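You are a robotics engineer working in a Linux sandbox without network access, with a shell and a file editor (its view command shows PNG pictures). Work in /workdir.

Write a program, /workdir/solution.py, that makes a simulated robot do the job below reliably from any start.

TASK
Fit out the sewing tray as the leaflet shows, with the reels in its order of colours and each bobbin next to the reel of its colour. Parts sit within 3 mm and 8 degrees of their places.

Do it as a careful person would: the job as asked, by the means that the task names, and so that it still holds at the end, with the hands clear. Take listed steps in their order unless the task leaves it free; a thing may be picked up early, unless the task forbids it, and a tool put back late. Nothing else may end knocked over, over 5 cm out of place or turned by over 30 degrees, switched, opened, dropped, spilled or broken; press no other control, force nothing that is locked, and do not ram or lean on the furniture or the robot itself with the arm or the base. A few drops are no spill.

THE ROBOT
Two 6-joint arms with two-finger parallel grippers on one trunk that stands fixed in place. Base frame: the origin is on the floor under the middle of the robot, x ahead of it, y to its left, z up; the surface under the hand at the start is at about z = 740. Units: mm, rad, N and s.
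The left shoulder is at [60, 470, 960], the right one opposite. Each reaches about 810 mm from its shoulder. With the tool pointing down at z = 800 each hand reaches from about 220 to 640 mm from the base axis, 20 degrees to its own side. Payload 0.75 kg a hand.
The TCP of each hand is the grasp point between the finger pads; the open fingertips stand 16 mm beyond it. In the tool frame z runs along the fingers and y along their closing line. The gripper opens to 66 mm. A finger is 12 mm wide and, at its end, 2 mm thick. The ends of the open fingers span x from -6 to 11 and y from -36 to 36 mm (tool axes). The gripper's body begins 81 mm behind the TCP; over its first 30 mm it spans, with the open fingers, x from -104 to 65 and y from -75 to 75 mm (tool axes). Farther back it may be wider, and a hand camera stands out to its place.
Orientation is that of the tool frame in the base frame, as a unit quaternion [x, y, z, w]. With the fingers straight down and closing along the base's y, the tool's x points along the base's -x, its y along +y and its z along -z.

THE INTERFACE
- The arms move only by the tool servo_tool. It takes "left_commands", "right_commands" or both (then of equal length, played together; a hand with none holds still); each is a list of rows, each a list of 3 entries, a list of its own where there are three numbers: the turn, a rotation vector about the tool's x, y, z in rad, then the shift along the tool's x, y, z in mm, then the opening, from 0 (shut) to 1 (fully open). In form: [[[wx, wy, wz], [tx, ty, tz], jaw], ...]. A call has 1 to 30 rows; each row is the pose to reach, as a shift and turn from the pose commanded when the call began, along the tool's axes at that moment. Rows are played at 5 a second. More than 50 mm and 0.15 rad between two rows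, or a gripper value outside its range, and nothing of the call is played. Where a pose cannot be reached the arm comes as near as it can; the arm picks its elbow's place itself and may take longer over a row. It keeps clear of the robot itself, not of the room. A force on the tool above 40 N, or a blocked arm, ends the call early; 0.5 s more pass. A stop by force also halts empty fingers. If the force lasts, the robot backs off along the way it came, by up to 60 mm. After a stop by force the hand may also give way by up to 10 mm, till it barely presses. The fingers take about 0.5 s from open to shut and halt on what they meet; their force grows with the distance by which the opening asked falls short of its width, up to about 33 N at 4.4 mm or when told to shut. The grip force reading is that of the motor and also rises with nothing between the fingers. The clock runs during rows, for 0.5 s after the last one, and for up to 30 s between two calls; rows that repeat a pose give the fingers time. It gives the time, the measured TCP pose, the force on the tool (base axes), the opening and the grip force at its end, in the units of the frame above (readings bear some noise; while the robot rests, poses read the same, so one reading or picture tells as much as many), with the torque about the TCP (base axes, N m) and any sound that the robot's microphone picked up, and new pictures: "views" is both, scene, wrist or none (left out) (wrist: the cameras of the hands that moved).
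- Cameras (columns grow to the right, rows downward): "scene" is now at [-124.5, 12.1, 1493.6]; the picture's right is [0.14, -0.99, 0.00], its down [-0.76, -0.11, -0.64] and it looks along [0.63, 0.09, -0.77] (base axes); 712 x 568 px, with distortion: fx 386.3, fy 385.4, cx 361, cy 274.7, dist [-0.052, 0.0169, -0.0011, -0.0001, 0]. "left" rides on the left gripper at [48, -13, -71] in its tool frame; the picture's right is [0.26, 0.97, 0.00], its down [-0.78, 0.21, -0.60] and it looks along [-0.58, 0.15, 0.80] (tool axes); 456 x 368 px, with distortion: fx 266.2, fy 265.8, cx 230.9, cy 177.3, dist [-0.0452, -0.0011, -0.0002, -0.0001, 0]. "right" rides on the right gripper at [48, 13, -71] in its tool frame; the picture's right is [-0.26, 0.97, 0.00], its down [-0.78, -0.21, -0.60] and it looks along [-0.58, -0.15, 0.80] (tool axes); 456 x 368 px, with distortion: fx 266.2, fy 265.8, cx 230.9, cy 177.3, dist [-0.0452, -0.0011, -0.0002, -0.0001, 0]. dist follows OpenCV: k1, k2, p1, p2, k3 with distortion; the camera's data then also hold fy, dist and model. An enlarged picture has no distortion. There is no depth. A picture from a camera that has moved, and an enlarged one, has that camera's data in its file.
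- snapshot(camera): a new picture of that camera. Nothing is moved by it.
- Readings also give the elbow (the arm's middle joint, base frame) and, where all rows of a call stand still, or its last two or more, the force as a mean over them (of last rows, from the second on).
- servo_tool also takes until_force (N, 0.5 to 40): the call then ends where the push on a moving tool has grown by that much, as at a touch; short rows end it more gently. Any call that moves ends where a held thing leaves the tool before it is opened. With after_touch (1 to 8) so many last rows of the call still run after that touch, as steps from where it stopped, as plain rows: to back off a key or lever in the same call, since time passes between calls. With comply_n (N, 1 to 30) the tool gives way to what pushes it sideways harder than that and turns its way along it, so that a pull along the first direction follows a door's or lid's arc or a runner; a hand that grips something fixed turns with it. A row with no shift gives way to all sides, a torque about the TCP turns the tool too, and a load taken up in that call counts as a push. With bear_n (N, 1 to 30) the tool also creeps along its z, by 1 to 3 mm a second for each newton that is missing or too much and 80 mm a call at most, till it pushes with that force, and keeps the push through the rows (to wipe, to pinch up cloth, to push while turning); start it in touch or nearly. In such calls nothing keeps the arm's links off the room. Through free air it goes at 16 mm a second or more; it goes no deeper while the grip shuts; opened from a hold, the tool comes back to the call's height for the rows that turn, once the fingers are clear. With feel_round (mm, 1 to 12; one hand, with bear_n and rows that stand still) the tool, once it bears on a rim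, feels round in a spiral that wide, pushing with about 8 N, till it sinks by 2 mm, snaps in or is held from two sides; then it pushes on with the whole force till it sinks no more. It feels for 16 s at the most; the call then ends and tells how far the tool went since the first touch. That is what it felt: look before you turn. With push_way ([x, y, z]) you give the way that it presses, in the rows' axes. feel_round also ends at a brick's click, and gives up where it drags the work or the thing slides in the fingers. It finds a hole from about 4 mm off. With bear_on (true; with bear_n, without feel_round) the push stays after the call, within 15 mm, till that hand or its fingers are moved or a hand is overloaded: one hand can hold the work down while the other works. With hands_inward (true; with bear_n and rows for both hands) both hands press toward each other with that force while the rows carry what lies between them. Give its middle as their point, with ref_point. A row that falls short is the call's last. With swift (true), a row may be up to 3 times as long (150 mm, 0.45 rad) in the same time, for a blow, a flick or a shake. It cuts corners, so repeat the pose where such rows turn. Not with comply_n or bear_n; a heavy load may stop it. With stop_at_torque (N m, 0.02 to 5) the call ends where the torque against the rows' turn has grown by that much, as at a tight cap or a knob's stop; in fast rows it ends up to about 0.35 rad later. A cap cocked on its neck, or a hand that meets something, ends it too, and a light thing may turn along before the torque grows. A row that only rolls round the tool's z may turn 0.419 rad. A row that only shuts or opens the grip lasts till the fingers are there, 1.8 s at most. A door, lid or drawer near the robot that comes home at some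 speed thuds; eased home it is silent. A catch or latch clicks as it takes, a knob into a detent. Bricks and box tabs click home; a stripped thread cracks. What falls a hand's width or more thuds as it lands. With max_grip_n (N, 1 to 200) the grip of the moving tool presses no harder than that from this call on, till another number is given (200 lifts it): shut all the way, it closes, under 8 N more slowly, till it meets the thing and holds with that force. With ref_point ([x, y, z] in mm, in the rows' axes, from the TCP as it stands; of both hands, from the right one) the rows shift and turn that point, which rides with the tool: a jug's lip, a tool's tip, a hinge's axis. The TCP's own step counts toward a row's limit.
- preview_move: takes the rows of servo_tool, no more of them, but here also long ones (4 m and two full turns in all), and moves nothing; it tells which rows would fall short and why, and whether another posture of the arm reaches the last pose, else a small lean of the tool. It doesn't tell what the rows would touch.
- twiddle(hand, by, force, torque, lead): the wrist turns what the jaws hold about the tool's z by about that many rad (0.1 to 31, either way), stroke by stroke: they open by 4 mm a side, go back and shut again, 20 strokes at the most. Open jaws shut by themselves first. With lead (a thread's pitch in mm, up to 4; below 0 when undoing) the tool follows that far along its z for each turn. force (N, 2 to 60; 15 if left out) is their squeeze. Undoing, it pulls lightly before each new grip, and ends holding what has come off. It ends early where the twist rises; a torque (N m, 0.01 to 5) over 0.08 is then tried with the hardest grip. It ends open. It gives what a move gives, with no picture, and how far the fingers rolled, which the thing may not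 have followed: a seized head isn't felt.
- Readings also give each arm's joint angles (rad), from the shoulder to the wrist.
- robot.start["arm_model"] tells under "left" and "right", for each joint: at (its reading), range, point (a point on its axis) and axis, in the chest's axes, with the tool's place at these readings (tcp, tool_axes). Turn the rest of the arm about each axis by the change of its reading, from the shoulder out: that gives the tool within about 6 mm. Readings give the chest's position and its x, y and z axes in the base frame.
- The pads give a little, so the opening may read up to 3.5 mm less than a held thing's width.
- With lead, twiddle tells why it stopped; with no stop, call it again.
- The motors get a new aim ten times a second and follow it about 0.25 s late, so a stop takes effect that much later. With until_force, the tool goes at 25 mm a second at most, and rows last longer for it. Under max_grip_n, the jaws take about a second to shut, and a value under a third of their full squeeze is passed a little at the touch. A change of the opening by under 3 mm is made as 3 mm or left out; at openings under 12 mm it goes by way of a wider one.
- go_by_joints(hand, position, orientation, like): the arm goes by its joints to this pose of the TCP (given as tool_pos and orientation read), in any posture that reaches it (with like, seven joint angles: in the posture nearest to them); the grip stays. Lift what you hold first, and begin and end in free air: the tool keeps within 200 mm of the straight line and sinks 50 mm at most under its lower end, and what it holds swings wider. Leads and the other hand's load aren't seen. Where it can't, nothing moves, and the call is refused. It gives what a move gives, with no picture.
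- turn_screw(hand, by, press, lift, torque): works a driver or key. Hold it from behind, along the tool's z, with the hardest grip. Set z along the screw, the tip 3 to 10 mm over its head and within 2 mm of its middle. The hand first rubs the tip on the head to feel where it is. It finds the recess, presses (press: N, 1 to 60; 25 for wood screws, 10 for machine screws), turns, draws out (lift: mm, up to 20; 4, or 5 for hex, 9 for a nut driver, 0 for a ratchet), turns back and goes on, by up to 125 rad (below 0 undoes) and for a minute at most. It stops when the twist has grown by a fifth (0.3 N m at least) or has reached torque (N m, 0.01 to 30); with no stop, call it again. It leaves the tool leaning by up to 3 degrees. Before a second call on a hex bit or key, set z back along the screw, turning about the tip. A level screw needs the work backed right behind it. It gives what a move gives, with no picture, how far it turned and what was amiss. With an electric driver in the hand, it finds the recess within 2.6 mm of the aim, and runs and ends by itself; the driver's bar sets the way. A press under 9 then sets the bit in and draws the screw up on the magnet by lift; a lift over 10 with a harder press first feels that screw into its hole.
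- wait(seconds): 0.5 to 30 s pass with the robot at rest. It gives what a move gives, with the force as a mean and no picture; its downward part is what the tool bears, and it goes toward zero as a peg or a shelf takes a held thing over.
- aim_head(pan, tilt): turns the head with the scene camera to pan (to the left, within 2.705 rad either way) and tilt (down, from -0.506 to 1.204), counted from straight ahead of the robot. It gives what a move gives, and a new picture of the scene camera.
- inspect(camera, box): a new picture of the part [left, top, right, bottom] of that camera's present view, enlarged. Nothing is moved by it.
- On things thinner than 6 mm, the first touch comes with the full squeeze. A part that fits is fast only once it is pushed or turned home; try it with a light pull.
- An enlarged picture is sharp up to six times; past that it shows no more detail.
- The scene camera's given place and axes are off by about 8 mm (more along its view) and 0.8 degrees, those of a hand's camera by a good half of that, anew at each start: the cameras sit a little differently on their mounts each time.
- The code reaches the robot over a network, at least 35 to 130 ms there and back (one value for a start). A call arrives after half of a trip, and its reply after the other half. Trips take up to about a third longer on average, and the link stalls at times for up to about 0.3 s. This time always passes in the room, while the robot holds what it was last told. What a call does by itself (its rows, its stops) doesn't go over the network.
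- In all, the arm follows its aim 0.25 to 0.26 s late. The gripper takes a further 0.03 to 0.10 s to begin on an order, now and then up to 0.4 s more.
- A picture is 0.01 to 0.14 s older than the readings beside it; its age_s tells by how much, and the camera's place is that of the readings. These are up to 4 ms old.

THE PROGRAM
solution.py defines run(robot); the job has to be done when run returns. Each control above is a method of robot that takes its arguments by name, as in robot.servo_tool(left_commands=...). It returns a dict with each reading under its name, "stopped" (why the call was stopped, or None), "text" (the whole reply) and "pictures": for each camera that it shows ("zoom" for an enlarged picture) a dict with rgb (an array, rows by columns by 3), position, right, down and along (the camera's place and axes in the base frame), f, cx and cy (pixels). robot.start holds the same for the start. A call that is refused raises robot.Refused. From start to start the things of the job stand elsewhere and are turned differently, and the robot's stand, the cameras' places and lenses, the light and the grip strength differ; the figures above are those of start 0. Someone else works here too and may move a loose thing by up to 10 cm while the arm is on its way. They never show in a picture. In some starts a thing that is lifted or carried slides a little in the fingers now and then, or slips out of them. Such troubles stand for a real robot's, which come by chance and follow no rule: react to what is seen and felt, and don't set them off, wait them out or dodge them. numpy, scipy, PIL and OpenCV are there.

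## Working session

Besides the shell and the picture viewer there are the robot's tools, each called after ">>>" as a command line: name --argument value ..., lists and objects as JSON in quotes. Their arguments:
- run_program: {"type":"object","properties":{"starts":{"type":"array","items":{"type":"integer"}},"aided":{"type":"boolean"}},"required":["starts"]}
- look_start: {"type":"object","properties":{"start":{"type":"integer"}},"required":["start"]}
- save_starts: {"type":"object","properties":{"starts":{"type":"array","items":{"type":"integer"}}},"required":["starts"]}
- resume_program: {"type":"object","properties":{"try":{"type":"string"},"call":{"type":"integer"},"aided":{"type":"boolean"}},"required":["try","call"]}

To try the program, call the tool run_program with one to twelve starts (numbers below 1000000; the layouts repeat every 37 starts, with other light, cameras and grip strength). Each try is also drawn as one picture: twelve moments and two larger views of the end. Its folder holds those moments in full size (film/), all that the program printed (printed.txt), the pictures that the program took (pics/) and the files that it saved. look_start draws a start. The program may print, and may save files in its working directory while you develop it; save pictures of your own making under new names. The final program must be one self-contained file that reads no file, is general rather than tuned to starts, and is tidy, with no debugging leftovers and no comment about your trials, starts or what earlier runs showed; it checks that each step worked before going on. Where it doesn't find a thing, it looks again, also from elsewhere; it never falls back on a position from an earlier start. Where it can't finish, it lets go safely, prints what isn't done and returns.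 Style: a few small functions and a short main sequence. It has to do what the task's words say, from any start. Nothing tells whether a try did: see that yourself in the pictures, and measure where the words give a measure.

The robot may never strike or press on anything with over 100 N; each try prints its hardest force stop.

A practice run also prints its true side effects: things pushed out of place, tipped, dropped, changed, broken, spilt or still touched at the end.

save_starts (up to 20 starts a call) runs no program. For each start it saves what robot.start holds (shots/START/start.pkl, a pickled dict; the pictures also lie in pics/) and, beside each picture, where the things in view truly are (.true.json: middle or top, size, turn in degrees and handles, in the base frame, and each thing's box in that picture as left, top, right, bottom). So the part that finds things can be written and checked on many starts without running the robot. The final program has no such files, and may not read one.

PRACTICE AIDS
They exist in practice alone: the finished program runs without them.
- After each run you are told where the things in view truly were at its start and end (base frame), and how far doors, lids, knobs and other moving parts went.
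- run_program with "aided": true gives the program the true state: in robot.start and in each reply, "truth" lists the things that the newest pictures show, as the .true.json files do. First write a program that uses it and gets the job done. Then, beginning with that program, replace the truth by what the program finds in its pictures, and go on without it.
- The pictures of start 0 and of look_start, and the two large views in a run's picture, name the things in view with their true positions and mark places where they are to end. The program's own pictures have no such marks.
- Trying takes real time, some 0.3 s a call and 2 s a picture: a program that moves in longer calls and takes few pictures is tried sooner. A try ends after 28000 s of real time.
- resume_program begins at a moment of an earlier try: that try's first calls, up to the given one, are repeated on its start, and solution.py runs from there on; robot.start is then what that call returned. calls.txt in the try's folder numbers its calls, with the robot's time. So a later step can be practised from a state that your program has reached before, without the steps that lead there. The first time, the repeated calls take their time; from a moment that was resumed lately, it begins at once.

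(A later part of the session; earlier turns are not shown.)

```bash
cd /workdir && cat src/50_finding.py src/55_table.py src/60_arm.py
```

```text
# ---------------------------------------------------------------- finding things with the head camera

def panorama(robot, f=1250):
    """One sharp picture of the table, joined from enlarged pieces of the head camera's view."""
    whole = View(robot.aim_head(pan=0.0, tilt=0.8)['pictures']['scene'])
    view, piece = copy.copy(whole), whole.size * whole.f / f - 4
    view.f, view.size, view.middle = f, whole.size * (3, 2), whole.size * (1.5, 1) - (0, 0.03 * f)

    def warped(image, source, flags=cv2.INTER_LINEAR):
        zoom = f / source.f
        return cv2.warpAffine(image, np.c_[np.eye(2) * zoom, view.middle - zoom * source.middle],
                              tuple(map(int, view.size)), flags=flags)

    coarse = warped(whole.rgb, whole)
    view.rgb = coarse.copy()
    for place in itertools.product((-1, 0, 1), (-0.5, 0.5)):
        centre = whole.middle + piece * place + (0, 0.03 * whole.f)
        frame = [int(edge) for edge in np.r_[centre - piece / 2 - 2, centre + piece / 2 + 3]]
        tile = View(robot.inspect(camera='scene', box=frame)['pictures']['zoom'])
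        inside = warped(np.ones(tile.rgb.shape[:2], np.float32), tile) > 0.999
        sharp = warped(tile.rgb, tile)[inside]
        view.rgb[inside] = sharp * coarse[inside].mean(0, float) / sharp.mean(0, float)
    return view


def shrunk(view, factor):
    small = copy.copy(view)
    small.size, small.f, small.middle = view.size // factor, view.f / factor, (view.middle + 0.5) / factor - 0.5
    width, height = small.size
    small.rgb = cv2.resize(view.rgb[:height * factor, :width * factor], (width, height), interpolation=cv2.INTER_AREA)
    small.kept = {}
    return small


def window_of(view, bodies):
    """The corners of the part of the picture that the bodies can cover."""
    pixels = view.project(np.concatenate([body.corners() for body in bodies]))
    return np.floor(pixels.min(0)).astype(int), np.ceil(pixels.max(0)).astype(int) + 1


def sketch(view, bodies, low, high):
    """The tones that the model has in a part of the picture, and which body is seen there."""
    grid = np.stack(np.meshgrid(*map(np.arange, low, high)), -1)
    _, colour, which = cast(view, grid.reshape(-1, 2), bodies)
    return view.expects(colour).reshape(*grid.shape[:2], 3), which.reshape(grid.shape[:2])


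def cut(image, low, high):
    """A part of an image; what lies outside it is zero."""
    shift = np.array([[1, 0, -low[0]], [0, 1, -low[1]]], float)
    return cv2.warpAffine(image, shift, tuple(map(int, high - low)), flags=cv2.INTER_NEAREST)


def turned(T, angle, about):
    """A pose turned about the vertical through a point."""
    return pose(about, (0, 0, angle)) @ pose(-np.asarray(about)) @ T


def on_table(body, shift, turn):
    """The stiffness of a body that can only slide and turn about the vertical."""
    axes = np.kron(np.eye(2), body.pose[:3, :3])
    return axes.T @ stiffness((shift, shift, 0), (0, 0, turn)) @ axes


class Finder:
    """Explains a picture of the whole table thing by thing. A group is a body and what rides on it."""

    def __init__(self, view):
        self.view, self.known = view, []
        grid = np.stack(np.meshgrid(np.linspace(270, 700, 30), np.linspace(-500, 500, 60), TABLE), -1)
        view.gain = np.median(sample(view.rgb, view.project(grid[:, :, 0])), (0, 1)) / COLOURS['table']
        self.levels = {factor: shrunk(view, factor) for factor in (2, 4, 8)}
        self.seen = {factor: tones(level.rgb / view.gain) for factor, level in self.levels.items()}
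        self.unexplained = {factor: dot(seen, seen) for factor, seen in self.seen.items()}

    def keep_to_table(self):
        """Takes all that lies beyond the table's edges as explained."""
        bare = cv2.erode((norm(self.seen[8], axis=2) < 0.2).astype(np.uint8), np.ones((3, 3)))
        patches = cv2.findContours(bare, cv2.RETR_EXTERNAL, cv2.CHAIN_APPROX_SIMPLE)[0]
        outline = np.concatenate([patch for patch in patches if cv2.contourArea(patch) > 1500])
        top = cv2.fillConvexPoly(np.zeros(bare.shape, np.float32), cv2.convexHull(outline), 1)
        for image in self.unexplained.values():
            image *= cv2.resize(top, image.shape[::-1])

    def accept(self, group):
        self.known += group
        for factor, level in self.levels.items():
            low, high = (corner.clip(0, level.size) for corner in window_of(level, group))
            if (high > low).all():
                expected, which = sketch(level, group, low, high)
                window = np.s_[low[1]:high[1], low[0]:high[0]]
                left = self.seen[factor][window] - expected
                self.unexplained[factor][window] = np.minimum(self.unexplained[factor][window], dot(left, left))

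    def guesses(self, group, rests, spots):
        """The poses near some spots at which the group's colours would explain most, best first."""
        body, found = group[0], []
        factor = 8 if body.reach > 60 else 4 if body.reach > 20 else 2
        level = self.levels[factor]
        for spot, rest in itertools.product(spots, rests):
            body.pose = upright(*spot) @ rest
            centre, (low, high) = body.centre(), window_of(level, group)
            around = level.project(centre + 70 * np.array([(1, 1, 0), (-1, 1, 0), (1, -1, 0), (-1, -1, 0)]))
            reach = np.abs(around - level.project(centre)).max(0).astype(int)
            there, free = (cut(image[factor], low - reach, high + reach) for image in (self.seen, self.unexplained))
            if (free > 0.1).sum() < 0.08 * np.prod(high - low):
                continue
            expected, which = sketch(level, group, low, high)
            mask, energy = (which >= 0).astype(np.float32), (expected ** 2).sum()
            misfit = (cv2.matchTemplate(dot(there, there), mask, cv2.TM_CCORR) + energy
                      - 2 * cv2.matchTemplate(there, expected, cv2.TM_CCORR))
            score = (np.minimum(cv2.matchTemplate(free, mask, cv2.TM_CCORR), energy) - misfit) / energy
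            shift = np.unravel_index(score.argmax(), score.shape)[::-1] - reach
            found.append((score.max(), pose(level.on_level(level.project(centre) + shift, centre[2]) - centre) @ body.pose))
        chosen = []
        for score, at in sorted(found, key=lambda f: -f[0]):
            if score > -0.1 and sum(norm(apply(at, body.middle) - apply(c, body.middle)) < 15 for c in chosen) < 2:
                chosen.append(at)
        return chosen

    def likeness(self, group):
        """How well the colours fit where the group stands, from 0 to 1."""
        factor = 4 if group[0].reach > 60 else 2
        low, high = window_of(self.levels[factor], group)
        expected, which = sketch(self.levels[factor], group + self.known, low, high)
        own = (which >= 0) & (which < len(group))
        off = (cut(self.seen[factor], low, high) - expected)[own]
        return max(0, 1 - (off ** 2).sum() / ((expected[own] ** 2).sum() + 1e-6)) * own.any()

    def settle(self, group, at):
        """Fits the group near a guess; gives its merit and pose."""
        body, scene = group[0], group + self.known
        body.pose = at
        search(self.levels[2], [body], scene, 7, mover=body)
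        centre = body.centre()
        body.pose = pose(self.view.on_level(self.view.project(centre), apply(at, body.middle)[2]) - centre) @ body.pose
        radii = (10, 6, 4, 3) if body.reach > 35 else (5, 3)
        result = fit(self.view, [body], scene, [FAST, on_table(body, 12, 0.1)], radii)
        return result.support[0] * np.sqrt(self.likeness(group)), body.pose

    def find(self, group, rests, spots, turns=1, enough=0.6):
        """Searches the table for a group, trying so many turns of each guess; gives the best merit and pose."""
        best = 0, None
        for guess in self.guesses(group, rests, spots)[:8]:
            centre = apply(guess, group[0].middle)
            tries = [self.settle(group, turned(guess, 2 * np.pi * i / turns, centre)) for i in range(turns)]
            best = max([best] + tries, key=lambda f: f[0])
            if best[0] > enough:
                break
        return best

    def place(self, group, rests, spots, turns=1, enough=0.6):
        """Finds a group and takes it as explained."""
        merit, at = self.find(group, rests, spots, turns, enough)
        if merit < 0.5 * enough:
            raise Trouble(f'the {group[0].name} is not to be seen')
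        group[0].pose = at
        self.accept(group)
# ---------------------------------------------------------------- what stands on the table

def yaws(count, span=np.pi):
    return [upright(0, 0, 0, span * i / count) for i in range(count)]


def grid(xs, half):
    return list(itertools.product(xs, range(-half, half + 1, 130)))


EVERYWHERE = grid(range(250, 900, 130), 650)


def colour_order(view, leaflet):
    """The threads in the order in which the leaflet's view from above shows reels and bobbins."""
    ring = 3.3 * np.array([(0, np.cos(a), np.sin(a)) for a in np.arange(8) * np.pi / 4])
    spots = np.array([[(0, -70 - 15.1 * i, s) for s in (58, 31)] for i in range(5)])
    points = (spots[:, :, None] + ring).reshape(5, -1, 3)
    inks, best = unit(tones(0.7 * np.array([COLOURS[t] for t in THREADS])) - tones(COLOURS['steel'] / 2)), (-9, None)
    for shift in itertools.product([0], range(-4, 5, 2), range(-4, 5, 2)):
        seen = np.median(sample(view.softened(0.7)[1], view.project(apply(leaflet.pose, points + shift))), axis=1)
        fits = (seen - tones(COLOURS['steel'] / 2)) @ inks.T
        best = max([best] + [(fits[range(5), order].sum(), order) for order in itertools.permutations(range(5))])
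    return [THREADS[i] for i in best[1]]


class Table:
    """The tray, its parts in the leaflet's order and what else stands about, each where it was last seen."""

    def __init__(self, view):
        self.tray, self.rack = Body('tray', tray_solids()), Body('rack', rack_solids(), np.eye(4))
        self.leaflet = Body('leaflet', leaflet_solids())
        self.tape = Body('tape', [box((-10, 10), (-500, 500), (0, 0.05), 'tape')])
        self.aim_camera(view)
        finder = Finder(view)
        finder.accept([self.tray])
        finder.place([self.tape], yaws(1), grid([240], 130), enough=0.3)
        leans = [upright(0, 0, 0, yaw) @ pose(turn=(0, 0.51, 0)) for yaw in (-0.15, -0.05, 0.05, 0.15)]
        finder.place([self.leaflet], leans, grid([640, 770], 260), enough=0.25)
        finder.keep_to_table()
        dividers, order = make_dividers(self.tray), colour_order(view, self.leaflet)
        for divider, y in zip(dividers, (40, 0, -40)):
            divider.pose = pose((0, y, 5))
            divider.ride(self.rack)
        finder.place([self.rack] + dividers, yaws(36, 2 * np.pi), grid([300, 430], 260))
        self.parts = (dividers + [make_reel(thread, self.tray, i) for i, thread in enumerate(order)]
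                      + [make_rail(self.tray)] + [make_bobbin(thread, self.tray, i) for i, thread in enumerate(order)]
                      + make_tubs(self.tray) + make_stand(self.tray))
        self.bodies = [self.tray, self.rack, self.leaflet, self.tape] + self.parts
        for part in sorted(self.parts[3:], key=lambda p: -p.reach):
            finder.place([part], part.headings(), EVERYWHERE, 4 if part.sides == 1 else 1)
        loose = [self.tray, self.rack] + self.parts[3:]
        fit(view, loose, self.bodies, [stiffness(4, 0.006)] + [on_table(body, 5, 0.03) for body in loose], (3, 2.5))
        self.camera = view.pose

    def aim_camera(self, view):
        """Finds the tray, and by its known size on the table where the head camera truly is."""
        tray, given = self.tray, view.pose
        Finder(view).place([tray], yaws(18), grid([400, 530, 660], 260), turns=2, enough=0.4)
        found = []
        for at in (tray.pose, stepped(tray.pose, np.r_[np.zeros(5), np.pi])):
            view.pose, tray.pose = given, at
            result = fit(view, [tray], [tray], [stiffness((6, 6, 12), 0.012), on_table(tray, 20, 0.05)], (8, 6, 4, 3))
            found.append((result.support[0], view.pose, tray.pose))
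        _, view.pose, tray.pose = max(found, key=lambda f: f[0])

    def group(self, body):
        return [body] + [other for other in self.bodies if other.rides_on(body)]

    def others(self, part):
        """What the hand and this part must keep clear of."""
        return [body for body in self.bodies if body not in self.group(part) and body is not self.tape]

    def freedom(self, body):
        """The stiffness with which a picture may correct a body's pose."""
        if body is self.tray:
            return FAST
        return on_table(body, 0.3, 0.004) if body.rides_on(self.tray) else on_table(body, 2, 0.015)
# ---------------------------------------------------------------- moving an arm

OPEN = 66.0
SAG, BAND = np.array([0, -13, -2, -2, -2, 0]) * 1e-3, np.array([1.5, 17, 7, 1, 1, 1]) * 1e-3
JOINTS = np.arange(6)


class Arm:
    """Moves an arm through postures, leading each joint by as much as its sag and friction hold it back."""

    def __init__(self, robot, side):
        self.robot, self.side, self.opening = robot, side, OPEN
        self.q = read_joints(robot.start, side)
        self.note(robot.start)
        self.aim, self.adrift = self.q, True
        self.leads, self.ways = SAG + np.outer((-1, 1), BAND), np.ones(6, int)

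    def note(self, reply):
        self.reply, self.q, self.width = reply, read_joints(reply, self.side), reply[self.side + '_width']

    def lead(self):
        return self.leads[self.ways, JOINTS]

    def rows_to(self, aims):
        """The aims with so many between them that no row is too long."""
        rows = [self.aim]
        for aim in aims:
            rates = jacobian(self.side, rows[-1]) @ (aim - rows[-1]), jacobian(self.side, aim) @ (aim - rows[-1])
            count = max(max(norm(rate[:3]) / 36, norm(rate[3:]) / 0.1) for rate in rates)
            rows += list(np.linspace(rows[-1], aim, int(max(count, np.abs(aim - rows[-1]).max() / 0.1)) + 2)[1:])
        return rows[1:]

    def play(self, aims, views='none', **options):
        """Gives the aims to the robot as they are; tells why it stopped, if it did."""
        rows = self.rows_to(aims)
        for first in range(0, len(rows), 20):
            steps = [twist(inverse(forward(self.side, self.aim)) @ forward(self.side, row)) for row in rows[first:first + 20]]
            commands = [[step[3:].tolist(), step[:3].tolist(), self.opening / OPEN] for step in steps]
            last = first + 20 >= len(rows)
            self.note(self.robot.servo_tool(**{self.side + '_commands': commands}, views=views if last else 'none', **options))
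            if self.reply['stopped']:
                self.aim, self.adrift = self.q + self.leads.mean(0), True
                return self.reply['stopped']
            self.aim = rows[first + len(steps) - 1]

    def follow(self, postures, views='none', free=True):
        """Runs through postures. A move through free air shows what lead the joints need."""
        aims, at, first = [], self.q, self.q
        for q in postures:
            ways = np.where(np.abs(q - at) > 3e-4, q > at, self.ways)
            if (ways != self.ways)[1:3].any():
                aims.append(at + 0.92 * self.leads[ways, JOINTS] + 0.08 * self.lead())
            self.ways, at = ways, q
            aims.append(q + self.lead())
        stopped = self.play(aims + aims[-1:] * 2, views)
        if free and not stopped:
            miss = (at - self.q).clip(-0.012, 0.012)
            if np.abs(at - first).max() > 0.03:
                self.leads = (self.lead() + 0.7 * miss - BAND * (2 * self.ways - 1)) + np.outer((-1, 1), BAND)
            else:
                self.leads[self.ways, JOINTS] += 0.7 * miss
                self.leads[1 - self.ways, JOINTS] += 0.7 * miss * (miss * (2 * self.ways - 1) < 0)
        return stopped

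    def set_jaws(self, opening, views='none', **options):
        self.opening = float(np.clip(opening, 0, OPEN))
        return self.play([self.aim] * 3, views, **options)

    def resync(self, q):
        """Goes to a posture nearby in a way that tells again what pose the robot is commanded to."""
        tool = forward(self.side, q + SAG)
        try:
            self.note(self.robot.go_by_joints(hand=self.side, position=tool[:3, 3].tolist(),
                                              orientation=Rotation.from_matrix(tool[:3, :3]).as_quat().tolist()))
        except self.robot.Refused:
            return
        if not self.reply['stopped']:
            self.aim, self.adrift, self.leads = q + SAG, False, SAG + np.outer((-1, 1), BAND)
```

```bash
cd /workdir && cat src/65_hand.py src/70_planning.py src/80_handling.py src/90_main.py
```

```text
# ---------------------------------------------------------------- where a hand truly is

PAD = np.array([2.8, 0, 11.0])
FINGER = (16.7, (-2.1, 7.8), (0, 1.7)), (-30, (-18.5, 17.3), (4.4, 21.8)), (-81, (-25, 25), (4, 28))
PIVOT = upright(500, 0)
PLAY = np.r_[1.2, 1.2, 1.2, 0.005, 0.005, 0.005] ** 2


def finger_solids(sign):
    return [Hull([(x, sign * y, z) for z, xs, ys in FINGER[i:i + 2] for x in xs for y in ys], 'finger') for i in (0, 1)]


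def adjoint(T):
    """Takes a twist in the frame of T to the frame that T is given in."""
    R = T[:3, :3]
    return np.block([[R, np.cross(T[:3, 3], R.T).T], [np.zeros((3, 3)), R]])


class Hand(Arm):
    """An arm that learns from its camera how far its readings are off.

    The errors are the place of the arm's base, an offset for each joint, and a rest that changes with the posture.
    """

    def __init__(self, robot, side):
        self.errors = np.zeros(18)
        self.spread = np.diag(np.r_[np.r_[8, 8, 2, 0.004, 0.004, 0.012, 0.02, 0.012, 0.012, 0.045, 0.035, 0.045] ** 2, PLAY])
        self.view, self.held = View(robot.start['pictures'][side]), None
        self.mount = inverse(read_pose(robot.start, side)) @ self.view.pose
        self.fingers = [Body('finger', finger_solids(sign), np.eye(4)) for sign in (-1, 1)]
        super().__init__(robot, side)
        self.find_mount()

    def note(self, reply):
        before = self.q
        super().note(reply)
        kept = np.exp(-norm(self.q - before) / 0.6 - 0.003)
        fading = np.r_[np.ones(12), np.full(6, kept)]
        self.errors *= fading
        self.spread = self.spread * np.outer(fading, fading) + np.diag(np.r_[np.zeros(12), (1 - kept ** 2) * PLAY])
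        self.view.pose = self.tool() @ self.mount
        self.picture = reply.get('pictures', {}).get(self.side)
        self.show_fingers()

    def show_fingers(self):
        for finger, sign in zip(self.fingers, (-1, 1)):
            finger.carrier, finger.local = self.view, inverse(self.mount) @ pose((0, sign * self.width / 2, 0))

    def base(self):
        return stepped(PIVOT, self.errors[:6]) @ inverse(PIVOT)

    def tool(self, q=None):
        """The tool's true pose at these readings, or now."""
        return stepped(self.base() @ forward(self.side, (self.q if q is None else q) + self.errors[6:12]), self.errors[12:])

    def joints(self, tools):
        """The readings at which the tool truly has these poses."""
        rest = inverse(stepped(np.eye(4), self.errors[12:]))
        return joints_for(self.side, inverse(self.base()) @ tools @ rest) - self.errors[6:12]

    def find_mount(self):
        """Finds how the camera sits on the gripper from where it sees the fingers."""
        view, tool, given = self.view, self.tool(), self.view.pose
        view.gain = np.median(view.rgb[:view.size[1] // 2], (0, 1)) / COLOURS['table']
        for finger in self.fingers:
            finger.ride(None)
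        search(view, self.fingers, self.fingers, 28, [np.r_[0, 0, z, 0, 0, 0] for z in range(-9, 10, 3)], slide=True)
        self.found = fit(view, self.fingers, self.fingers, [stiffness(3, 0.006), FAST, FAST], (8, 4, 3),
            means=[given] + [finger.pose for finger in self.fingers])
        self.mount = inverse(tool) @ view.pose
        self.show_fingers()

    def sensitivity(self):
        """The camera's twist for each of the errors."""
        rows = np.c_[adjoint(inverse(self.tool()) @ PIVOT), jacobian(self.side, self.q + self.errors[6:12]), np.eye(6)]
        return adjoint(inverse(self.mount)) @ rows

    def expose(self, table):
        """Brings the newest picture into the view; gives the scene that it should show."""
        if self.picture is None:
            self.picture = self.robot.snapshot(camera=self.side)['pictures'][self.side]
        self.view.show(self.picture)
        scene = table.bodies + self.fingers
        match_gain(self.view, scene)
        return scene

    def look(self, table):
        """Corrects the hand's pose and the things in sight by a picture; gives the share of each that is seen."""
        view, scene, rows = self.view, self.expose(table), self.sensitivity()
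        things = [body for body in table.bodies if body not in (table.tape, table.leaflet) and not body.rides_on(view)
                  and norm(body.centre() - self.tool()[:3, 3]) < 260 + body.reach / 2]
        things = [things[i] for i in np.unique(visible_edges(view, things, scene, 12).owner)] if things else []
        if not things:
            return {}
        expected, before = rows @ self.spread @ rows.T, [view.pose] + [body.pose for body in things]
        sigma = np.sqrt(expected.diagonal())
        radius = 3 * view.f * np.hypot(sigma[:2].max() / 150, sigma[3:5].max())
        if radius > 5:
            depths, rolls = ((-1.5, 0, 1.5) if sigma[2] > 3 else (0,)), (np.arange(-2, 2.1, 0.8) if sigma[5] > 0.015 else (0,))
            search(view, things, scene, min(radius + 4, 56), [sigma * (0, 0, z, 0, 0, a) for z in depths for a in rolls])
        priors = [np.linalg.inv(expected)] + [table.freedom(body) for body in things]
        result = fit(view, things, scene, priors, (12, 8, 5, 3, 2.5) if radius > 16 else (7, 4, 2.5), before)
        trusted = result.support @ result.count > max(0.4 * result.count.sum(), 8)
        for body, at, support in zip(things, before[1:], result.support):
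            if support < 0.35 or not trusted:
                body.pose = at
        if trusted:
            gain = self.spread @ rows.T @ priors[0]
            self.errors += gain @ twist(inverse(before[0]) @ view.pose)
            self.spread += gain @ (np.linalg.inv(result.camera) - expected) @ gain.T
        view.pose = self.tool() @ self.mount
        return {body: support * trusted for body, support, count in zip(things, result.support, result.count) if count > 3}

    def take(self, part, grip):
        """Counts a part as held. The pads have set it square and in the middle between them."""
        pad = self.tool() @ pose(PAD)
        planned = inverse(grip @ pose(PAD))
        off = twist(inverse(pad) @ part.pose @ inverse(planned)) * (1, 0, 1, 0, 1, 0)
        part.pose = stepped(pad, off) @ planned
        part.ride(self.view)
        self.held, self.taken = part, part.local

    def look_at_held(self, table):
        """Corrects how the held part sits in the fingers; gives the share of it that is seen."""
        view, scene, part = self.view, self.expose(table), self.held
        to_pad = adjoint(inverse(self.tool() @ pose(PAD)) @ part.pose)
        firm = to_pad.T @ stiffness((0.6, 0.5, 0.4), (0.008, 0.012, 0.008)) @ to_pad
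        return fit(view, [part], scene, [FAST, firm], (4, 2.5), [view.pose, view.pose @ self.taken], 4).support[0]

    def line_to(self, target):
        """The postures along the straight way to a pose."""
        start = self.tool()
        step = twist(inverse(start) @ target)
        count = int(norm(step[:3]) / 15) + 1
        postures = self.joints(np.array([stepped(start, step * (i + 1) / count) for i in range(count)]))
        if joint_room(postures).min() < -0.06:
            raise Trouble('a pose is out of reach')
        return postures

    def miss(self, target):
        """How far the fingertips, or the held part, are from where they would be at this pose."""
        points = apply(inverse(self.tool()), self.held.corners()) if self.held else PAD + np.diag((0, self.width / 2, 0))
        return norm((apply(self.tool(), points) - apply(target, points)) * (1, 1, 0.5), axis=1).max()

    def reach(self, target, tolerance=1.0, tries=3):
        for _ in range(tries):
            stopped = self.follow(self.line_to(target))
            if stopped:
                raise Trouble(stopped)
            if self.miss(target) < tolerance:
                break
# ---------------------------------------------------------------- choosing hand, grip and way

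HOVER = 82.0
TILTS = np.radians([-40, -35, -30, -25, -20, -10, 0, 10, 20, 25, 30, 35, 40, 45, 50, 55, 60])
TUCKED = np.array([0, 0, 1.7, 0, 1.2, 0])


def gripper_points(opening):
    """Points on the gripper's outside, and the room that each needs."""
    levels = [np.ravel([z, *xs, *ys]) for z, xs, ys in FINGER[::-1]]
    points = []
    for z in (16.7, 13, 9, 5, 0, -6, -13, -21, -30, -42, -55, -68):
        _, x0, x1, y0, y1 = (np.interp(z, [level[0] for level in levels], column) for column in np.transpose(levels))
        outline = [(x, y1) for x in np.linspace(x0, x1, 4)] + [(x0, y0), (x1, y0)]
        points += [(x, sign * (opening / 2 + y), z) for x, y in outline for sign in (-1, 1)]
    blocks = (((-32, 32), (-75, 75), (-81, -81)), ((-104, -40), (-22, 22), (-125, -90)), ((40, 65), (-28, 28), (-81, -81)),
              ((57, 57), (-28, 28), (-66, -66)), ((-30, 30), (-30, 30), (-170, -170)))
    body = [point for block in blocks
            for point in itertools.product(*(np.linspace(a, b, int((b - a) / 20 + 1.9)) for a, b in block))]
    return np.array(points + body), np.r_[np.zeros(len(points)), np.full(len(body), 6.0)]


def gaps_at(tools, points, needs, bodies):
    """The least clearance of the points at each pose of the tool."""
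    gaps = [(clearance(points @ some[:, :3, :3].transpose(0, 2, 1) + some[:, None, :3, 3], bodies) - needs).min(1)
            for some in np.array_split(tools, len(tools) // 1000 + 1)]
    return np.concatenate(gaps)


def grips_of(part):
    """The tool's poses in the part's frame at which it may be held, and how little each is liked."""
    closings = {ROUND: [0], 1: [0, np.pi] if part.width < 30 else np.arange(4) * np.pi / 2}.get(part.sides, [0, np.pi])
    grips, costs = [], []
    for offset, closing, tilt in itertools.product(part.offsets, closings, TILTS):
        level = part.level + 5.7 * np.cos(tilt) + 5 * abs(np.sin(tilt))
        grips.append(pose((offset, 0, level), (0, 0, closing)) @ pose(turn=(0, np.pi - tilt, 0)) @ pose(-PAD))
        costs.append(1.5 * tilt ** 2 + (offset / 50) ** 2)
    return np.array(grips), np.array(costs)


def opening_for(part, gap):
    return min(max(part.width + 2 * gap, 14), OPEN)


def lift_for(part, at):
    """How far a part at this pose is lifted to be carried."""
    return max(TABLE + HOVER - apply(at, list(itertools.product(*zip(part.low, part.high))))[:, 2].min(), 40)


def ratings(hand, part, at, grips, gap, bodies):
    """For each grip the cost of holding the part at this pose, and the tool's pose that it is for."""
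    tools = part.twins(at)[:, None] @ grips
    room = np.minimum(joint_room(hand.joints(tools)), joint_room(hand.joints(raised(tools, lift_for(part, at)))))
    fine, costs = room > 0, np.full(room.shape, np.inf)
    gaps = gaps_at(tools[fine], *gripper_points(opening_for(part, gap)), bodies)
    costs[fine] = np.where(gaps > 0.5, 0.03 / (room[fine] + 0.015) + 3 / gaps.clip(0.1), np.inf)
    best = costs.argmin(0), np.arange(len(grips))
    return costs[best], tools[best]


@dataclass
class Leg:
    """One carry of a part: the tool's poses in the part's frame at both ends, and where the part goes."""
    cost: float
    hand: Hand
    grip: np.ndarray
    release: np.ndarray
    target: np.ndarray = None


def free_spots(table, part):
    """Poses on the bare table, within reach, at which a part may be set down for a new grip."""
    spots = np.array(list(itertools.product(range(290, 620, 30), range(-300, 301, 30), [TABLE + 10])), float)
    outline = part.low + (part.high - part.low) * np.array(list(itertools.product(np.linspace(0, 1, 9), (0, 1), [0])))
    headings = yaws(1) if part.sides == ROUND else yaws(12 // part.sides, 2 * np.pi / part.sides)
    found = []
    for heading in headings:
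        points = spots[:, None] + apply(heading, outline) + 10 * UP
        room = clearance(points, table.others(part)).min(1) + 0.2 * clearance(spots + 50 * UP, table.others(part), 60)
        for side in (-1, 0, 1):
            merit = room - 0.03 * norm(spots[:, :2] - (330, 170 * side), axis=1)
            if room[merit.argmax()] > 22:
                found.append(upright(*spots[merit.argmax(), :2]) @ heading)
    return found


def plan(hands, table, part):
    """The next leg on the part's way to its seat: straight there, or to a spot from which it goes on."""
    (grips, dislike), bodies = grips_of(part), table.others(part)
    starts = [ratings(hand, part, part.pose, grips, 4.5, bodies) for hand in hands]
    ends = [ratings(hand, part, part.goal(), grips, 2, bodies) for hand in hands]

    def best_leg(firsts, seconds, first_at, second_at):
        costs = np.array([first[0] + second[0] + dislike for first, second in zip(firsts, seconds)])
        h, g = np.unravel_index(costs.argmin(), costs.shape)
        return Leg(costs[h, g], hands[h], inverse(first_at) @ firsts[h][1][g], inverse(second_at) @ seconds[h][1][g])

    best = best_leg(starts, ends, part.pose, part.goal())
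    for spot in free_spots(table, part) if best.cost > 5 else ():
        stops = [ratings(hand, part, spot, grips, 4.5, bodies) for hand in hands]
        leg = best_leg(starts, stops, part.pose, spot)
        leg.cost, leg.target = leg.cost + best_leg(stops, ends, spot, part.goal()).cost + 1.5, spot
        best = min(best, leg, key=lambda option: option.cost)
    if np.isinf(best.cost):
        raise Trouble('no grip reaches it')
    return best


def way_to(hand, table, q):
    """Postures from the present one to another, drawn in toward the shoulder as far as the things need."""
    points, needs = gripper_points(hand.opening)
    if hand.held:
        corners = apply(inverse(hand.tool()), hand.held.corners())
        load = np.concatenate([np.linspace(corners[i], corners[i + 4], 12) for i in range(4)])
        points, needs = np.r_[points, load], np.r_[needs, np.zeros(len(load))]
    bodies = [body for body in table.bodies if not body.rides_on(hand.view)]
    share = np.linspace(0, 1, int(np.abs(q - hand.q).max() / 0.07) + 3)[:, None]
    line, found = hand.q + share * (q - hand.q), []
    for tuck in (0, 0.1, 0.2, 0.35, 0.5, 0.75, 1):
        way = line + tuck * np.sin(np.pi * share).clip(0) ** 0.7 * (TUCKED - line) * (0, 1, 1, 1, 1, 0)
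        gaps = gaps_at(np.array([hand.tool(posture) for posture in way]), points, needs, bodies)
        found.append((gaps.min(), way[1:]))
        if gaps.min() > min(gaps[0], gaps[-1]) - 1:
            break
    return max(found, key=lambda f: f[0])[1]
# ---------------------------------------------------------------- handling

def travel(hand, table, q):
    if hand.adrift:
        hand.resync(hand.q)
    stopped = hand.follow(way_to(hand, table, q))
    if stopped:
        raise Trouble(stopped)


def parked(side):
    return joints_for(side, pose((300, 560 * SIDE[side], 1050), (0, np.pi, 0)))


def calibrate(hand, table):
    """Looks at the tray with the wrist turned three ways, to learn the arm's errors."""
    toward = unit((table.tray.centre() - shoulder(hand.side)) * (1, 1, 0))
    spot = shoulder(hand.side) * (1, 1, 0) + toward * min(540, norm((table.tray.centre() - shoulder(hand.side))[:2]) - 110)
    for roll, tilt, height in ((0, 0.0, 150), (1.1, 0.2, 140), (-2.6, 0.6, 135)):
        tool = (upright(*spot[:2], TABLE + height, np.arctan2(toward[1], toward[0])) @ pose(turn=(0, np.pi - tilt, 0))
                @ pose(turn=(0, 0, roll * SIDE[hand.side])))
        travel(hand, table, hand.joints(tool))
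        hand.look(table)


def pick(hand, table, part, grip):
    hand.opening = opening_for(part, 4.5)
    travel(hand, table, hand.joints(raised(part.pose @ grip, lift_for(part, part.pose))))
    above = part.corners()[:, 2].max() + 12 - apply(part.pose @ grip, PAD)[2]
    for height, tolerance in ((above, 2.5), (0, 1.0)):
        if hand.look(table).get(part, 0) < 0.35:
            raise Trouble('it is not where it was')
        hand.reach(raised(part.pose @ grip, height), tolerance)
    hand.look(table)
    if hand.miss(part.pose @ grip) > 1.2:
        hand.reach(part.pose @ grip)
    hand.set_jaws(0)
    if not part.width - 5 < hand.width < part.width + 2:
        raise Trouble('the fingers did not close on it')
    hand.look(table)
    lift = lift_for(part, part.pose)
    hand.take(part, grip)
    hand.reach(raised(hand.tool(), lift), 20)


def place(hand, table, part, leg):
    seated = leg.target is None
    twin = leg.release @ inverse(leg.grip)

    def target():
        return (part.goal() if seated else leg.target) @ twin

    def tool_for(height, shift=np.zeros(6)):
        return stepped(raised(target(), height), shift) @ inverse(part.pose) @ hand.tool()

    def height():
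        return part.pose[2, 3] - target()[2, 3]

    entry = part.entry if seated else 0
    travel(hand, table, hand.joints(tool_for(lift_for(part, target()))))
    for above, tolerance in ((entry + 16, 2), (entry + 4, 0.7), (entry + 2.5, 0.5)):
        hand.look(table)
        hand.look_at_held(table)
        hand.reach(tool_for(above), tolerance)
    if seated:
        shift = np.zeros(6)
        for attempt in range(12):
            hand.follow(hand.line_to(tool_for(entry - 4, shift))[-1:], free=False)
            hand.look(table)
            hand.look_at_held(table)
            report('engage', part, target(), hand)
            if height() < entry - 2.2:
                break
            shift += twist(inverse(part.pose) @ target()) * (1, 1, 0, 0, 0, 1)
    for _ in range(3):
        hand.follow(hand.line_to(tool_for(-1.5)), free=False)
        hand.look(table)
        hand.look_at_held(table)
        report('down', part, target(), hand)
        if height() < 1:
            break
    part.ride(None)
    part.pose = target()
    part.ride(part.base if seated else None)
    hand.held = None
    hand.set_jaws(opening_for(part, 2.5))
    hand.reach(raised(hand.tool(), lift_for(part, part.pose)), 20)
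    hand.look(table)
    report('after', part, target(), hand)


def park(hand, table):
    travel(hand, table, parked(hand.side))
def run(robot):
    hands = [Hand(robot, side) for side in SIDE]
    for hand in hands:
        hand.resync(parked(hand.side))
    table = Table(panorama(robot))
    for hand in hands:
        calibrate(hand, table)
        park(hand, table)
    for part in table.parts:
        while part.carrier is not part.base:
            leg = plan(hands, table, part)
            for other in hands:
                if other is not leg.hand and norm(other.q - parked(other.side)) > 0.2:
                    park(other, table)
            pick(leg.hand, table, part, leg.grip)
            place(leg.hand, table, part, leg)
```

```bash
cd /workdir && cat exp/trace.py lk.py core.py build.sh; ls runs; cat exp/e4.py; cat t24.py
```

```text
import pickle, time, os, traceback
np.set_printoptions(precision=2, suppress=True, linewidth=220)
class TR:
    n=0; calls=0; t0=time.time(); out=open('trace.txt','w'); table=None; hands=[]; stop=None
def tr(*a):
    print('[%d %ds]'%(TR.calls,time.time()-TR.t0),*a,file=TR.out,flush=True)
def fmt(t): return ' '.join('%.1f'%x for x in t[:3])+' | '+' '.join('%.0f'%(1000*x) for x in t[3:])
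def report(tag,part,target,hand):
    tr('   ',tag,part.name,'err',fmt(twist(inverse(target)@part.pose)),'F',np.round(hand.reply[hand.side+'_wrist_force'],1),'w',hand.width)
def _overlay(view,bodies,scene,k=2):
    im=cv2.resize((view.rgb/view.gain.mean()*1.15).clip(0,255).astype(np.uint8),None,fx=k,fy=k,interpolation=cv2.INTER_CUBIC)
    e=visible_edges(view,bodies,scene,5); w,px,n=e.placed(view,bodies)
    if len(px):
        off,cl=edge_offsets(view,e,px,n,2.5)
        for p,o,c in zip(px,off,cl):
            cv2.circle(im,tuple(((p*k+(k-1)/2)*16).round().astype(int)),14,(0,255,0) if c>0.5 and abs(o)<1 else (255,0,255),-1,cv2.LINE_AA,4)
    return im
def _state(hand,table):
    pic=dict(hand.picture); pic['rgb']=cv2.imencode('.png',pic['rgb'])[1]
    return dict(side=hand.side,pic=pic,view=hand.view.pose,mount=hand.mount,q=hand.q,aim=hand.aim,width=hand.width,errors=hand.errors.copy(),spread=hand.spread.copy(),
                poses=[b.pose for b in table.bodies],names=[b.name for b in table.bodies],held=hand.held and table.bodies.index(hand.held),taken=getattr(hand,'taken',None),
                carriers=[table.bodies.index(b.carrier) if isinstance(b.carrier,Body) else None for b in table.bodies],truth=hand.reply.get('truth'))
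def _wrap(owner,name):
    def deco(g):
        f=getattr(owner,name) if not isinstance(owner,dict) else owner[name]
        h=lambda *a,**k:g(f,*a,**k)
        owner.__setitem__(name,h) if isinstance(owner,dict) else setattr(owner,name,h)
    return deco
@_wrap(Hand,'look')
def _(f,self,table,*a,**k):
    self.expose(table); TR.n+=1; before=self.tool(); s0=_state(self,table); r=f(self,table,*a,**k); s1=_state(self,table); del s1['pic']
    pickle.dump((s0,s1),open('look%03d.pkl'%TR.n,'wb'))
    tr('  look',TR.n,self.side[0],'corr',fmt(twist(inverse(before)@self.tool())),' '.join('%s:%.2f'%(b.name[:3]+b.name.split()[-1][0],s) for b,s in r.items())); return r
@_wrap(Hand,'look_at_held')
def _(f,self,table,*a,**k):
    r=f(self,table,*a,**k); pad=self.tool()@pose(PAD)
    tr('  held %.2f'%r,fmt(twist(inverse(pad)@self.held.pose@inverse(self.view.pose@self.taken)@pad))); return r
@_wrap(Hand,'reach')
def _(f,self,target,*a,**k):
    c=TR.calls; f(self,target,*a,**k); tr('  reach',TR.calls-c,'miss %.1f'%self.miss(target),fmt(twist(inverse(target)@self.tool())),'w',self.width)
@_wrap(globals(),'plan')
def _(f,hands,table,part,*a,**k):
    TR.table,TR.hands=table,hands
    robots=[h.robot for h in hands]
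    for h in hands: h.robot=None; h.view.kept={}
    pickle.dump(dict(hands=[_flat(h) for h in hands],poses=[b.pose for b in table.bodies]),open('cp%04d.pkl'%TR.calls,'wb')) if 0 else None
    for h,r in zip(hands,robots): h.robot=r
    if TR.stop and TR.stop(part): raise SystemExit
    L=f(hands,table,part,*a,**k); tr('PLAN',part.name,L.hand.side,'tilt %.0f'%np.degrees(np.arcsin(-L.grip[2,0])),'cost %.1f'%L.cost,'grip',apply(L.grip,PAD),'' if L.target is None else L.target[:2,3]); return L
class Spy:
    def __init__(s,robot): s.r=robot; s.start=robot.start; s.Refused=robot.Refused; s.log=[]
    def __getattr__(s,name):
        def call(**k):
            TR.calls+=1; r=getattr(s.r,name)(**k)
            s.log.append((name,k,{a:b for a,b in r.items() if a not in('pictures','text')}))
            if r.get('stopped'): tr('STOPPED',name,r['stopped'],'|',r['text'][:300].replace('\n',' '))
            if 'sound' in r: tr('SOUND',r['sound'])
            return r
        return call
@_wrap(globals(),'panorama')
def _(f,*a,**k):
    v=f(*a,**k); TR.n+=1; cv2.imwrite('survey%03d.jpg'%TR.n,v.rgb[...,::-1].clip(0,255).astype(np.uint8),[cv2.IMWRITE_JPEG_QUALITY,96]); pickle.dump((v.f,v.middle,v.pose),open('survey%03d.pkl'%TR.n,'wb')); tr('survey',TR.n); return v
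_run=run
def run(robot):
    spy=Spy(robot)
    try: _run(spy)
    except SystemExit: pass
    except Exception: tr(traceback.format_exc()); print(traceback.format_exc()[-300:])
    pickle.dump(spy.log,open('calls.pkl','wb')); tr('END')
"""lk.py RUN n1 n2 ... : overlays of saved looks (n = after, -n = before, rn = raw)"""
from core import *
import sys
def restore(run,n,after=True):
    s0,s1=pickle.load(open(f'/workdir/runs/{run}/look{n:03d}.pkl','rb')); s=s1 if after else s0
    pic=dict(s0['pic']); pic['rgb']=cv2.imdecode(pic['rgb'],1)
    T=Table.__new__(Table); T.tray,T.rack,T.leaflet=Body('tray',tray_solids()),Body('rack',rack_solids()),Body('leaflet',leaflet_solids()); T.tape=Body('tape',[box((-10,10),(-500,500),(0,0.05),'tape')])
    T.parts=make_dividers(T.tray)+[make_reel(t,T.tray,i) for i,t in enumerate(THREADS)]+[make_rail(T.tray)]+[make_bobbin(t,T.tray,i) for i,t in enumerate(THREADS)]+make_tubs(T.tray)+make_stand(T.tray)
    T.bodies=[T.tray,T.rack,T.leaflet,T.tape]+T.parts; pool=list(T.bodies); B=[]
    for name,at in zip(s['names'],s['poses']):
        b=next(b for b in pool if b.name==name); pool.remove(b); b.pose=at; B.append(b)
    for b,c in zip(B,s['carriers']):
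        if c is not None: b.ride(B[c])
    h=Hand.__new__(Hand); h.side,h.q,h.width,h.errors,h.spread,h.mount,h.picture,h.taken=s['side'],s['q'],s['width'],s['errors'].copy(),s['spread'].copy(),s['mount'],pic,s['taken']
    h.view=View(pic,s['view']); h.fingers=[Body('finger',finger_solids(k),np.eye(4)) for k in(-1,1)]; h.show_fingers(); h.held=None
    if s['held']: h.held=B[s['held']]; h.held.ride(h.view)
    return h,T
if __name__=='__main__':
    ims=[]
    for a in sys.argv[2:]:
        h,T=restore(sys.argv[1],abs(int(a.strip('r'))),a[0]!='-'); sc=h.expose(T)
        im=overlay(h.view,[b for b in sc if b not in(T.tape,T.leaflet)],sc,2) if a[0]!='r' else cv2.resize((h.view.rgb/h.view.gain.mean()*1.15).clip(0,255).astype(np.uint8),None,fx=2,fy=2,interpolation=cv2.INTER_CUBIC)
        cv2.putText(im,a,(5,25),0,0.9,(255,255,0),2); ims.append(im)
    n=len(ims); sheet(ims,2 if n<=4 else 3,size=(800,650) if n<=2 else (700,565) if n<=4 else (600,485))
import glob as _g
for _f in sorted(_g.glob('/workdir/src/[0-8]*.py')): exec(compile(open(_f).read(),_f,'exec'))
from dev import *
import pickle,time
np.set_printoptions(precision=2,suppress=True,linewidth=200)
def overlay(view,bodies,scene,k=2,crop=None,edges=None):
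    im=cv2.resize((view.rgb/view.gain.mean()*1.15).clip(0,255).astype(np.uint8),None,fx=k,fy=k,interpolation=cv2.INTER_CUBIC)
    e=visible_edges(view,bodies,scene,4); w,px,n=e.placed(view,bodies)
    if len(px):
        off,cl=edge_offsets(view,e,px,n,2.5)
        for p,o,c in zip(px,off,cl):
            cv2.circle(im,tuple(((p*k+(k-1)/2)*16).round().astype(int)),14,(0,255,0) if c>0.5 and abs(o)<1 else (255,0,255),-1,cv2.LINE_AA,4)
    if crop=='auto' and len(px):
        a=(px.min(0)*k-25).clip(0).astype(int); b=(px.max(0)*k+25).astype(int); im=im[a[1]:b[1],a[0]:b[0]]
    return im
def sheet(ims,cols,path='v/a.png',size=None):
    if size:
        ims=[cv2.resize(i,None,fx=min(size[0]/i.shape[1],size[1]/i.shape[0]),fy=min(size[0]/i.shape[1],size[1]/i.shape[0]),interpolation=cv2.INTER_AREA) for i in ims]
    h=max(i.shape[0] for i in ims); w=max(i.shape[1] for i in ims); rows=-(-len(ims)//cols)
    W=np.zeros((rows*h,cols*w,3),np.uint8)
    for n,i in enumerate(ims): W[n//cols*h:n//cols*h+i.shape[0],n%cols*w:n%cols*w+i.shape[1]]=i
    Image.fromarray(W).save('/workdir/'+path)
def shift_camera(view,shift):
    view.pose=stepped(view.pose,np.r_[0,0,0,shift[1]/view.f,-shift[0]/view.f,0])
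#!/bin/bash
# usage: build.sh [extra files appended after src/*.py]
cd /workdir
python3 - "$@" <<'PY'
import glob,sys
parts=[open(f).read().strip('\n') for f in sorted(glob.glob('src/[0-9]*.py'))+sys.argv[1:]]
open('solution.py','w').write('\n\n\n'.join(parts)+'\n')
PY
python3 -c "import ast;ast.parse(open('/workdir/solution.py').read())" && wc -l solution.py
002_start1
004_start0
005_start0
005_start1
005_start10
005_start11
005_start2
005_start3
005_start4
005_start5
005_start6
005_start7
005_start8
005_start9
006_start0
007_start0
008_start0
008_start17
008_start21
008_start3
009_start0
010_start0
011_start0
012_start4
import pickle
def run(robot):
    rng=np.random.default_rng(1); out=[]
    for side,az in (('left',0.0),('right',0.0)):
        a=Arm(robot,side); a.resync(parked(side)); band=np.array([2,18,10,1,1,1])*1e-3; sag=np.array([0,-25,-8,0,-4,0])*1e-3
        for r,tilt,roll in (((420,0,.5),(560,0,-1),(735,.87,0.1)) if side=='left' else ((500,.2,2),(670,.52,2.8),(710,.7,-.2))):
            T=pose(shoulder(side)*(1,1,0)+(r,0,TABLE+95))@pose(turn=(0,np.pi-tilt,0))@pose(turn=(0,0,roll))@pose(-PAD)
            a.play([joints_for(side,raised(T,20))+sag]*3)
            for v,(back,n) in enumerate((((0,15,30,0,-45,0),3),((5,15,30,4,-45,4),3),((8,30,50,6,-80,6),4),((5,8,16,4,-24,4),2))):
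                back=np.array(back)*1e-3; way=np.sign(back)
                for k in range(8):
                    t=pose(rng.normal(0,.6,3))@T; q=joints_for(side,t); up=q-back+sag-way*band
                    a.play([up,up]+list(np.linspace(q-back,q,n+1)+sag+way*band)+[q+sag+way*band]*2)
                    e=twist(forward(side,a.q)@pose(PAD)@inverse(t@pose(PAD))); e[:3]=apply(forward(side,a.q),PAD)-apply(t,PAD)
                    out.append(dict(r=r,v=v,k=k,e=e,miss=q-a.q,sag=sag.copy(),q=q,stop=a.reply['stopped'])); sag=sag+(1 if k==0 and v==0 else 0.6)*(q-a.q)
        a.play([parked(side)])
    pickle.dump(out,open('log.pkl','wb'))
from core import *
import sys,core
class R: pass
def mk(s):
    r=R(); r.start=pickle.load(open(f'shots/{s}/start.pkl','rb')); return [Hand(r,h) for h in SIDE]
def table(s):
    W=pickle.load(open('v/tables.pkl','rb'))
    if s<12: return W[s]
    T=W[0]; tr=truth(s); tp=lambda t,z=0: upright(*t['centre'][:2],740+z,np.radians(t['yaw']))
    T.tray.pose=tp(tr[0]); T.rack.pose=tp(tr[3]); T.parts[8].pose=tp(tr[4]); T.leaflet.pose=upright(max(tr[0]['centre'][0]+150,700),0)@pose(turn=(0,.51,0))
    for p,t in zip(T.parts[3:8],[t for t in tr if 'reel' in t['name']]): p.pose=tp(t)
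    for p,t in zip(T.parts[9:14],[t for t in tr if 'wound' in t['name']]): p.pose=tp(t)
    for i,p in enumerate(T.parts[14:]): p.pose=upright(300+90*(i%3),-450-90*(i//3))
    return T
for s in map(int,sys.argv[1:]):
    H=mk(s); T=table(s); o=[]; t0=time.time()
    for p in T.parts:
        for k in range(3):
            try: L=plan(H,T,p)
            except Trouble as e: o.append(p.name+' FAIL'); break
            tilt=np.degrees(np.arcsin(-L.grip[2,0]))
            if tilt>42 or tilt<-37 or L.cost>5 or L.target is not None: o.append(f'{p.name[:3]}{p.name.split()[-1][0]}:{L.hand.side[0]}{tilt:+.0f}/{L.cost:.1f}'+('' if L.target is None else '@'))
            if L.target is None: break
            p.ride(None); p.pose=L.target
        p.ride(None); p.pose=p.goal(); p.ride(p.base)
    print(s,' '.join(o),flush=True)
```

```bash
cd /workdir && export OMP_NUM_THREADS=1 && tail -45 runs/011_start0/trace.txt | cut -c1-230; python3 lk.py 011_start0 r159 159 r167 167
```

```text
[498 732s]   look 159 r corr 0.2 0.2 0.3 | 0 -0 0 pinp:0.46 blob:0.95
[499 734s]   reach 1 miss 1.1 0.2 0.9 -0.1 | -4 1 2 w 44.5
[502 743s]   look 160 r corr 0.6 2.1 0.1 | 1 3 7 trat:0.95 lond:1.00 shod:0.84 shod:1.00 redr:0.75 blur:0.79 yelr:0.50 grer:0.90 purr:0.83 rair:0.90 yelb:0.20 greb:0.74
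[502 743s]   held 0.50 -0.0 -0.0 -0.3 | -0 2 0
[503 745s]   reach 1 miss 1.0 0.8 -0.2 1.1 | 1 7 -3 w 44.5
[504 746s]   look 161 r corr 0.4 0.2 0.2 | -0 1 1 trat:0.96 lond:0.99 shod:0.85 shod:1.00 redr:0.57 blur:0.72 yelr:0.51 grer:0.77 purr:0.87 rair:0.77 purb:0.30
[504 746s]   held 0.48 -0.9 -0.4 -0.3 | 1 -1 -1
[507 750s]   reach 3 miss 3.7 4.3 -1.1 3.5 | -1 8 -1 w 44.5
[508 750s]   look 162 r corr -0.0 0.1 -0.2 | 0 0 1 trat:0.93 lond:0.96 shod:0.94 shod:0.99 redr:0.33 blur:0.62 yelr:0.77 grer:0.60 purr:0.80 rair:0.63 purb:0.45
[508 751s]   held 0.42 -0.8 -0.3 -0.2 | 1 -3 -1
[510 753s]   reach 2 miss 0.4 0.4 0.2 0.2 | -0 -1 -0 w 44.5
[512 755s]   look 163 r corr 0.4 -0.0 0.2 | 1 1 -1 trat:0.89 lond:1.00 shod:0.90 shod:1.00 redr:0.41 blur:0.69 yelr:0.45 grer:0.80 purr:0.93 rair:0.66 purb:0.71
[512 755s]   held 0.44 -0.8 -0.3 -0.3 | 1 -3 -1
[512 755s]     engage pincushion err 2.3 -3.1 26.3 | -11 -11 1 F [-5.4 -6.9  0.3] w 44.5
[514 759s]   look 164 r corr -0.2 0.3 -0.2 | -1 0 2 trat:0.98 lond:0.98 shod:0.97 shod:1.00 redr:0.00 blur:0.47 yelr:0.56 grer:0.48 purr:0.83 rair:0.54 purb:0.61
[514 759s]   held 0.32 -0.6 -0.2 -0.2 | 0 1 -0
[514 759s]     engage pincushion err -4.6 4.3 12.9 | 10 9 -2 F [ 4.9  5.8 -3.7] w 44.5
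[516 763s]   look 165 r corr 0.3 0.2 0.1 | 0 -0 1 trat:0.90 lond:0.97 shod:0.98 shod:1.00 blur:0.57 yelr:0.46 grer:0.52 purr:0.78 rair:0.65 purb:0.72
[516 763s]   held 0.29 -0.8 -0.5 -0.1 | 4 -0 -2
[516 763s]     down pincushion err 4.1 -2.9 4.2 | -10 -11 -2 F [-4.8 -5.4  0.6] w 44.5
[518 769s]   look 166 r corr 0.1 -0.1 0.1 | 1 0 -0 trat:0.85 lond:0.98 shod:1.00 shod:0.99 blur:0.37 grer:0.59 purr:0.82 rair:0.76 purb:0.55
[518 769s]   held 0.23 -0.3 -0.0 -0.2 | 0 -2 -0
[518 769s]     down pincushion err 2.7 -0.5 1.8 | -3 -13 -3 F [ 5.1  8.7 -0.3] w 44.5
[520 773s]   look 167 r corr 0.2 0.2 0.1 | 0 0 -0 trat:0.89 lond:0.92 shod:0.96 shod:1.00 blur:0.52 yelr:0.46 grer:0.39 purr:0.90 rair:0.81 purb:0.83
[520 773s]   held 0.20 -0.3 -0.1 -0.2 | -0 -0 0
[520 773s]     down pincushion err 1.6 -2.5 3.7 | -3 -3 -3 F [-6.5 -7.4  0.8] w 44.5
[522 778s]   reach 1 miss 2.2 -2.5 -0.6 -0.7 | -5 -5 3 w 50.4
[523 779s]   look 168 r corr -0.3 0.4 -0.1 | 2 -1 -0 trat:0.95 lond:1.00 shod:0.76 redr:0.76 blur:0.76 yelr:0.59 grer:0.83 purr:0.83 rair:0.35 yelb:0.46 pinp:0.39
[523 779s]     after pincushion err -0.0 -0.0 0.0 | -0 -0 -0 F [ 0.3  0.2 -2.9] w 50.4
[523 779s] PLAN canister right tilt 20 cost 0.9 grip [ 0.    0.   40.07] 
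[525 782s]   look 169 r corr -0.1 -0.3 -0.9 | 1 -1 -1 canc:0.86 ribr:0.94
[527 784s]   reach 2 miss 0.4 -0.0 0.2 -0.3 | -3 5 -3 w 54.6
[528 784s]   look 170 r corr 0.0 0.0 0.0 | 0 0 0 canc:0.00 ribr:0.00
[528 784s] Traceback (most recent call last):
  File "solution.py", line 1455, in run
    try: _run(spy)
         ~~~~^^^^^
  File "solution.py", line 1386, in run
    pick(leg.hand, table, part, leg.grip)
    ~~~~^^^^^^^^^^^^^^^^^^^^^^^^^^^^^^^^^
  File "solution.py", line 1308, in pick
    raise Trouble('it is not where it was')
<run_path>.Trouble: it is not where it was

[528 784s] END
```

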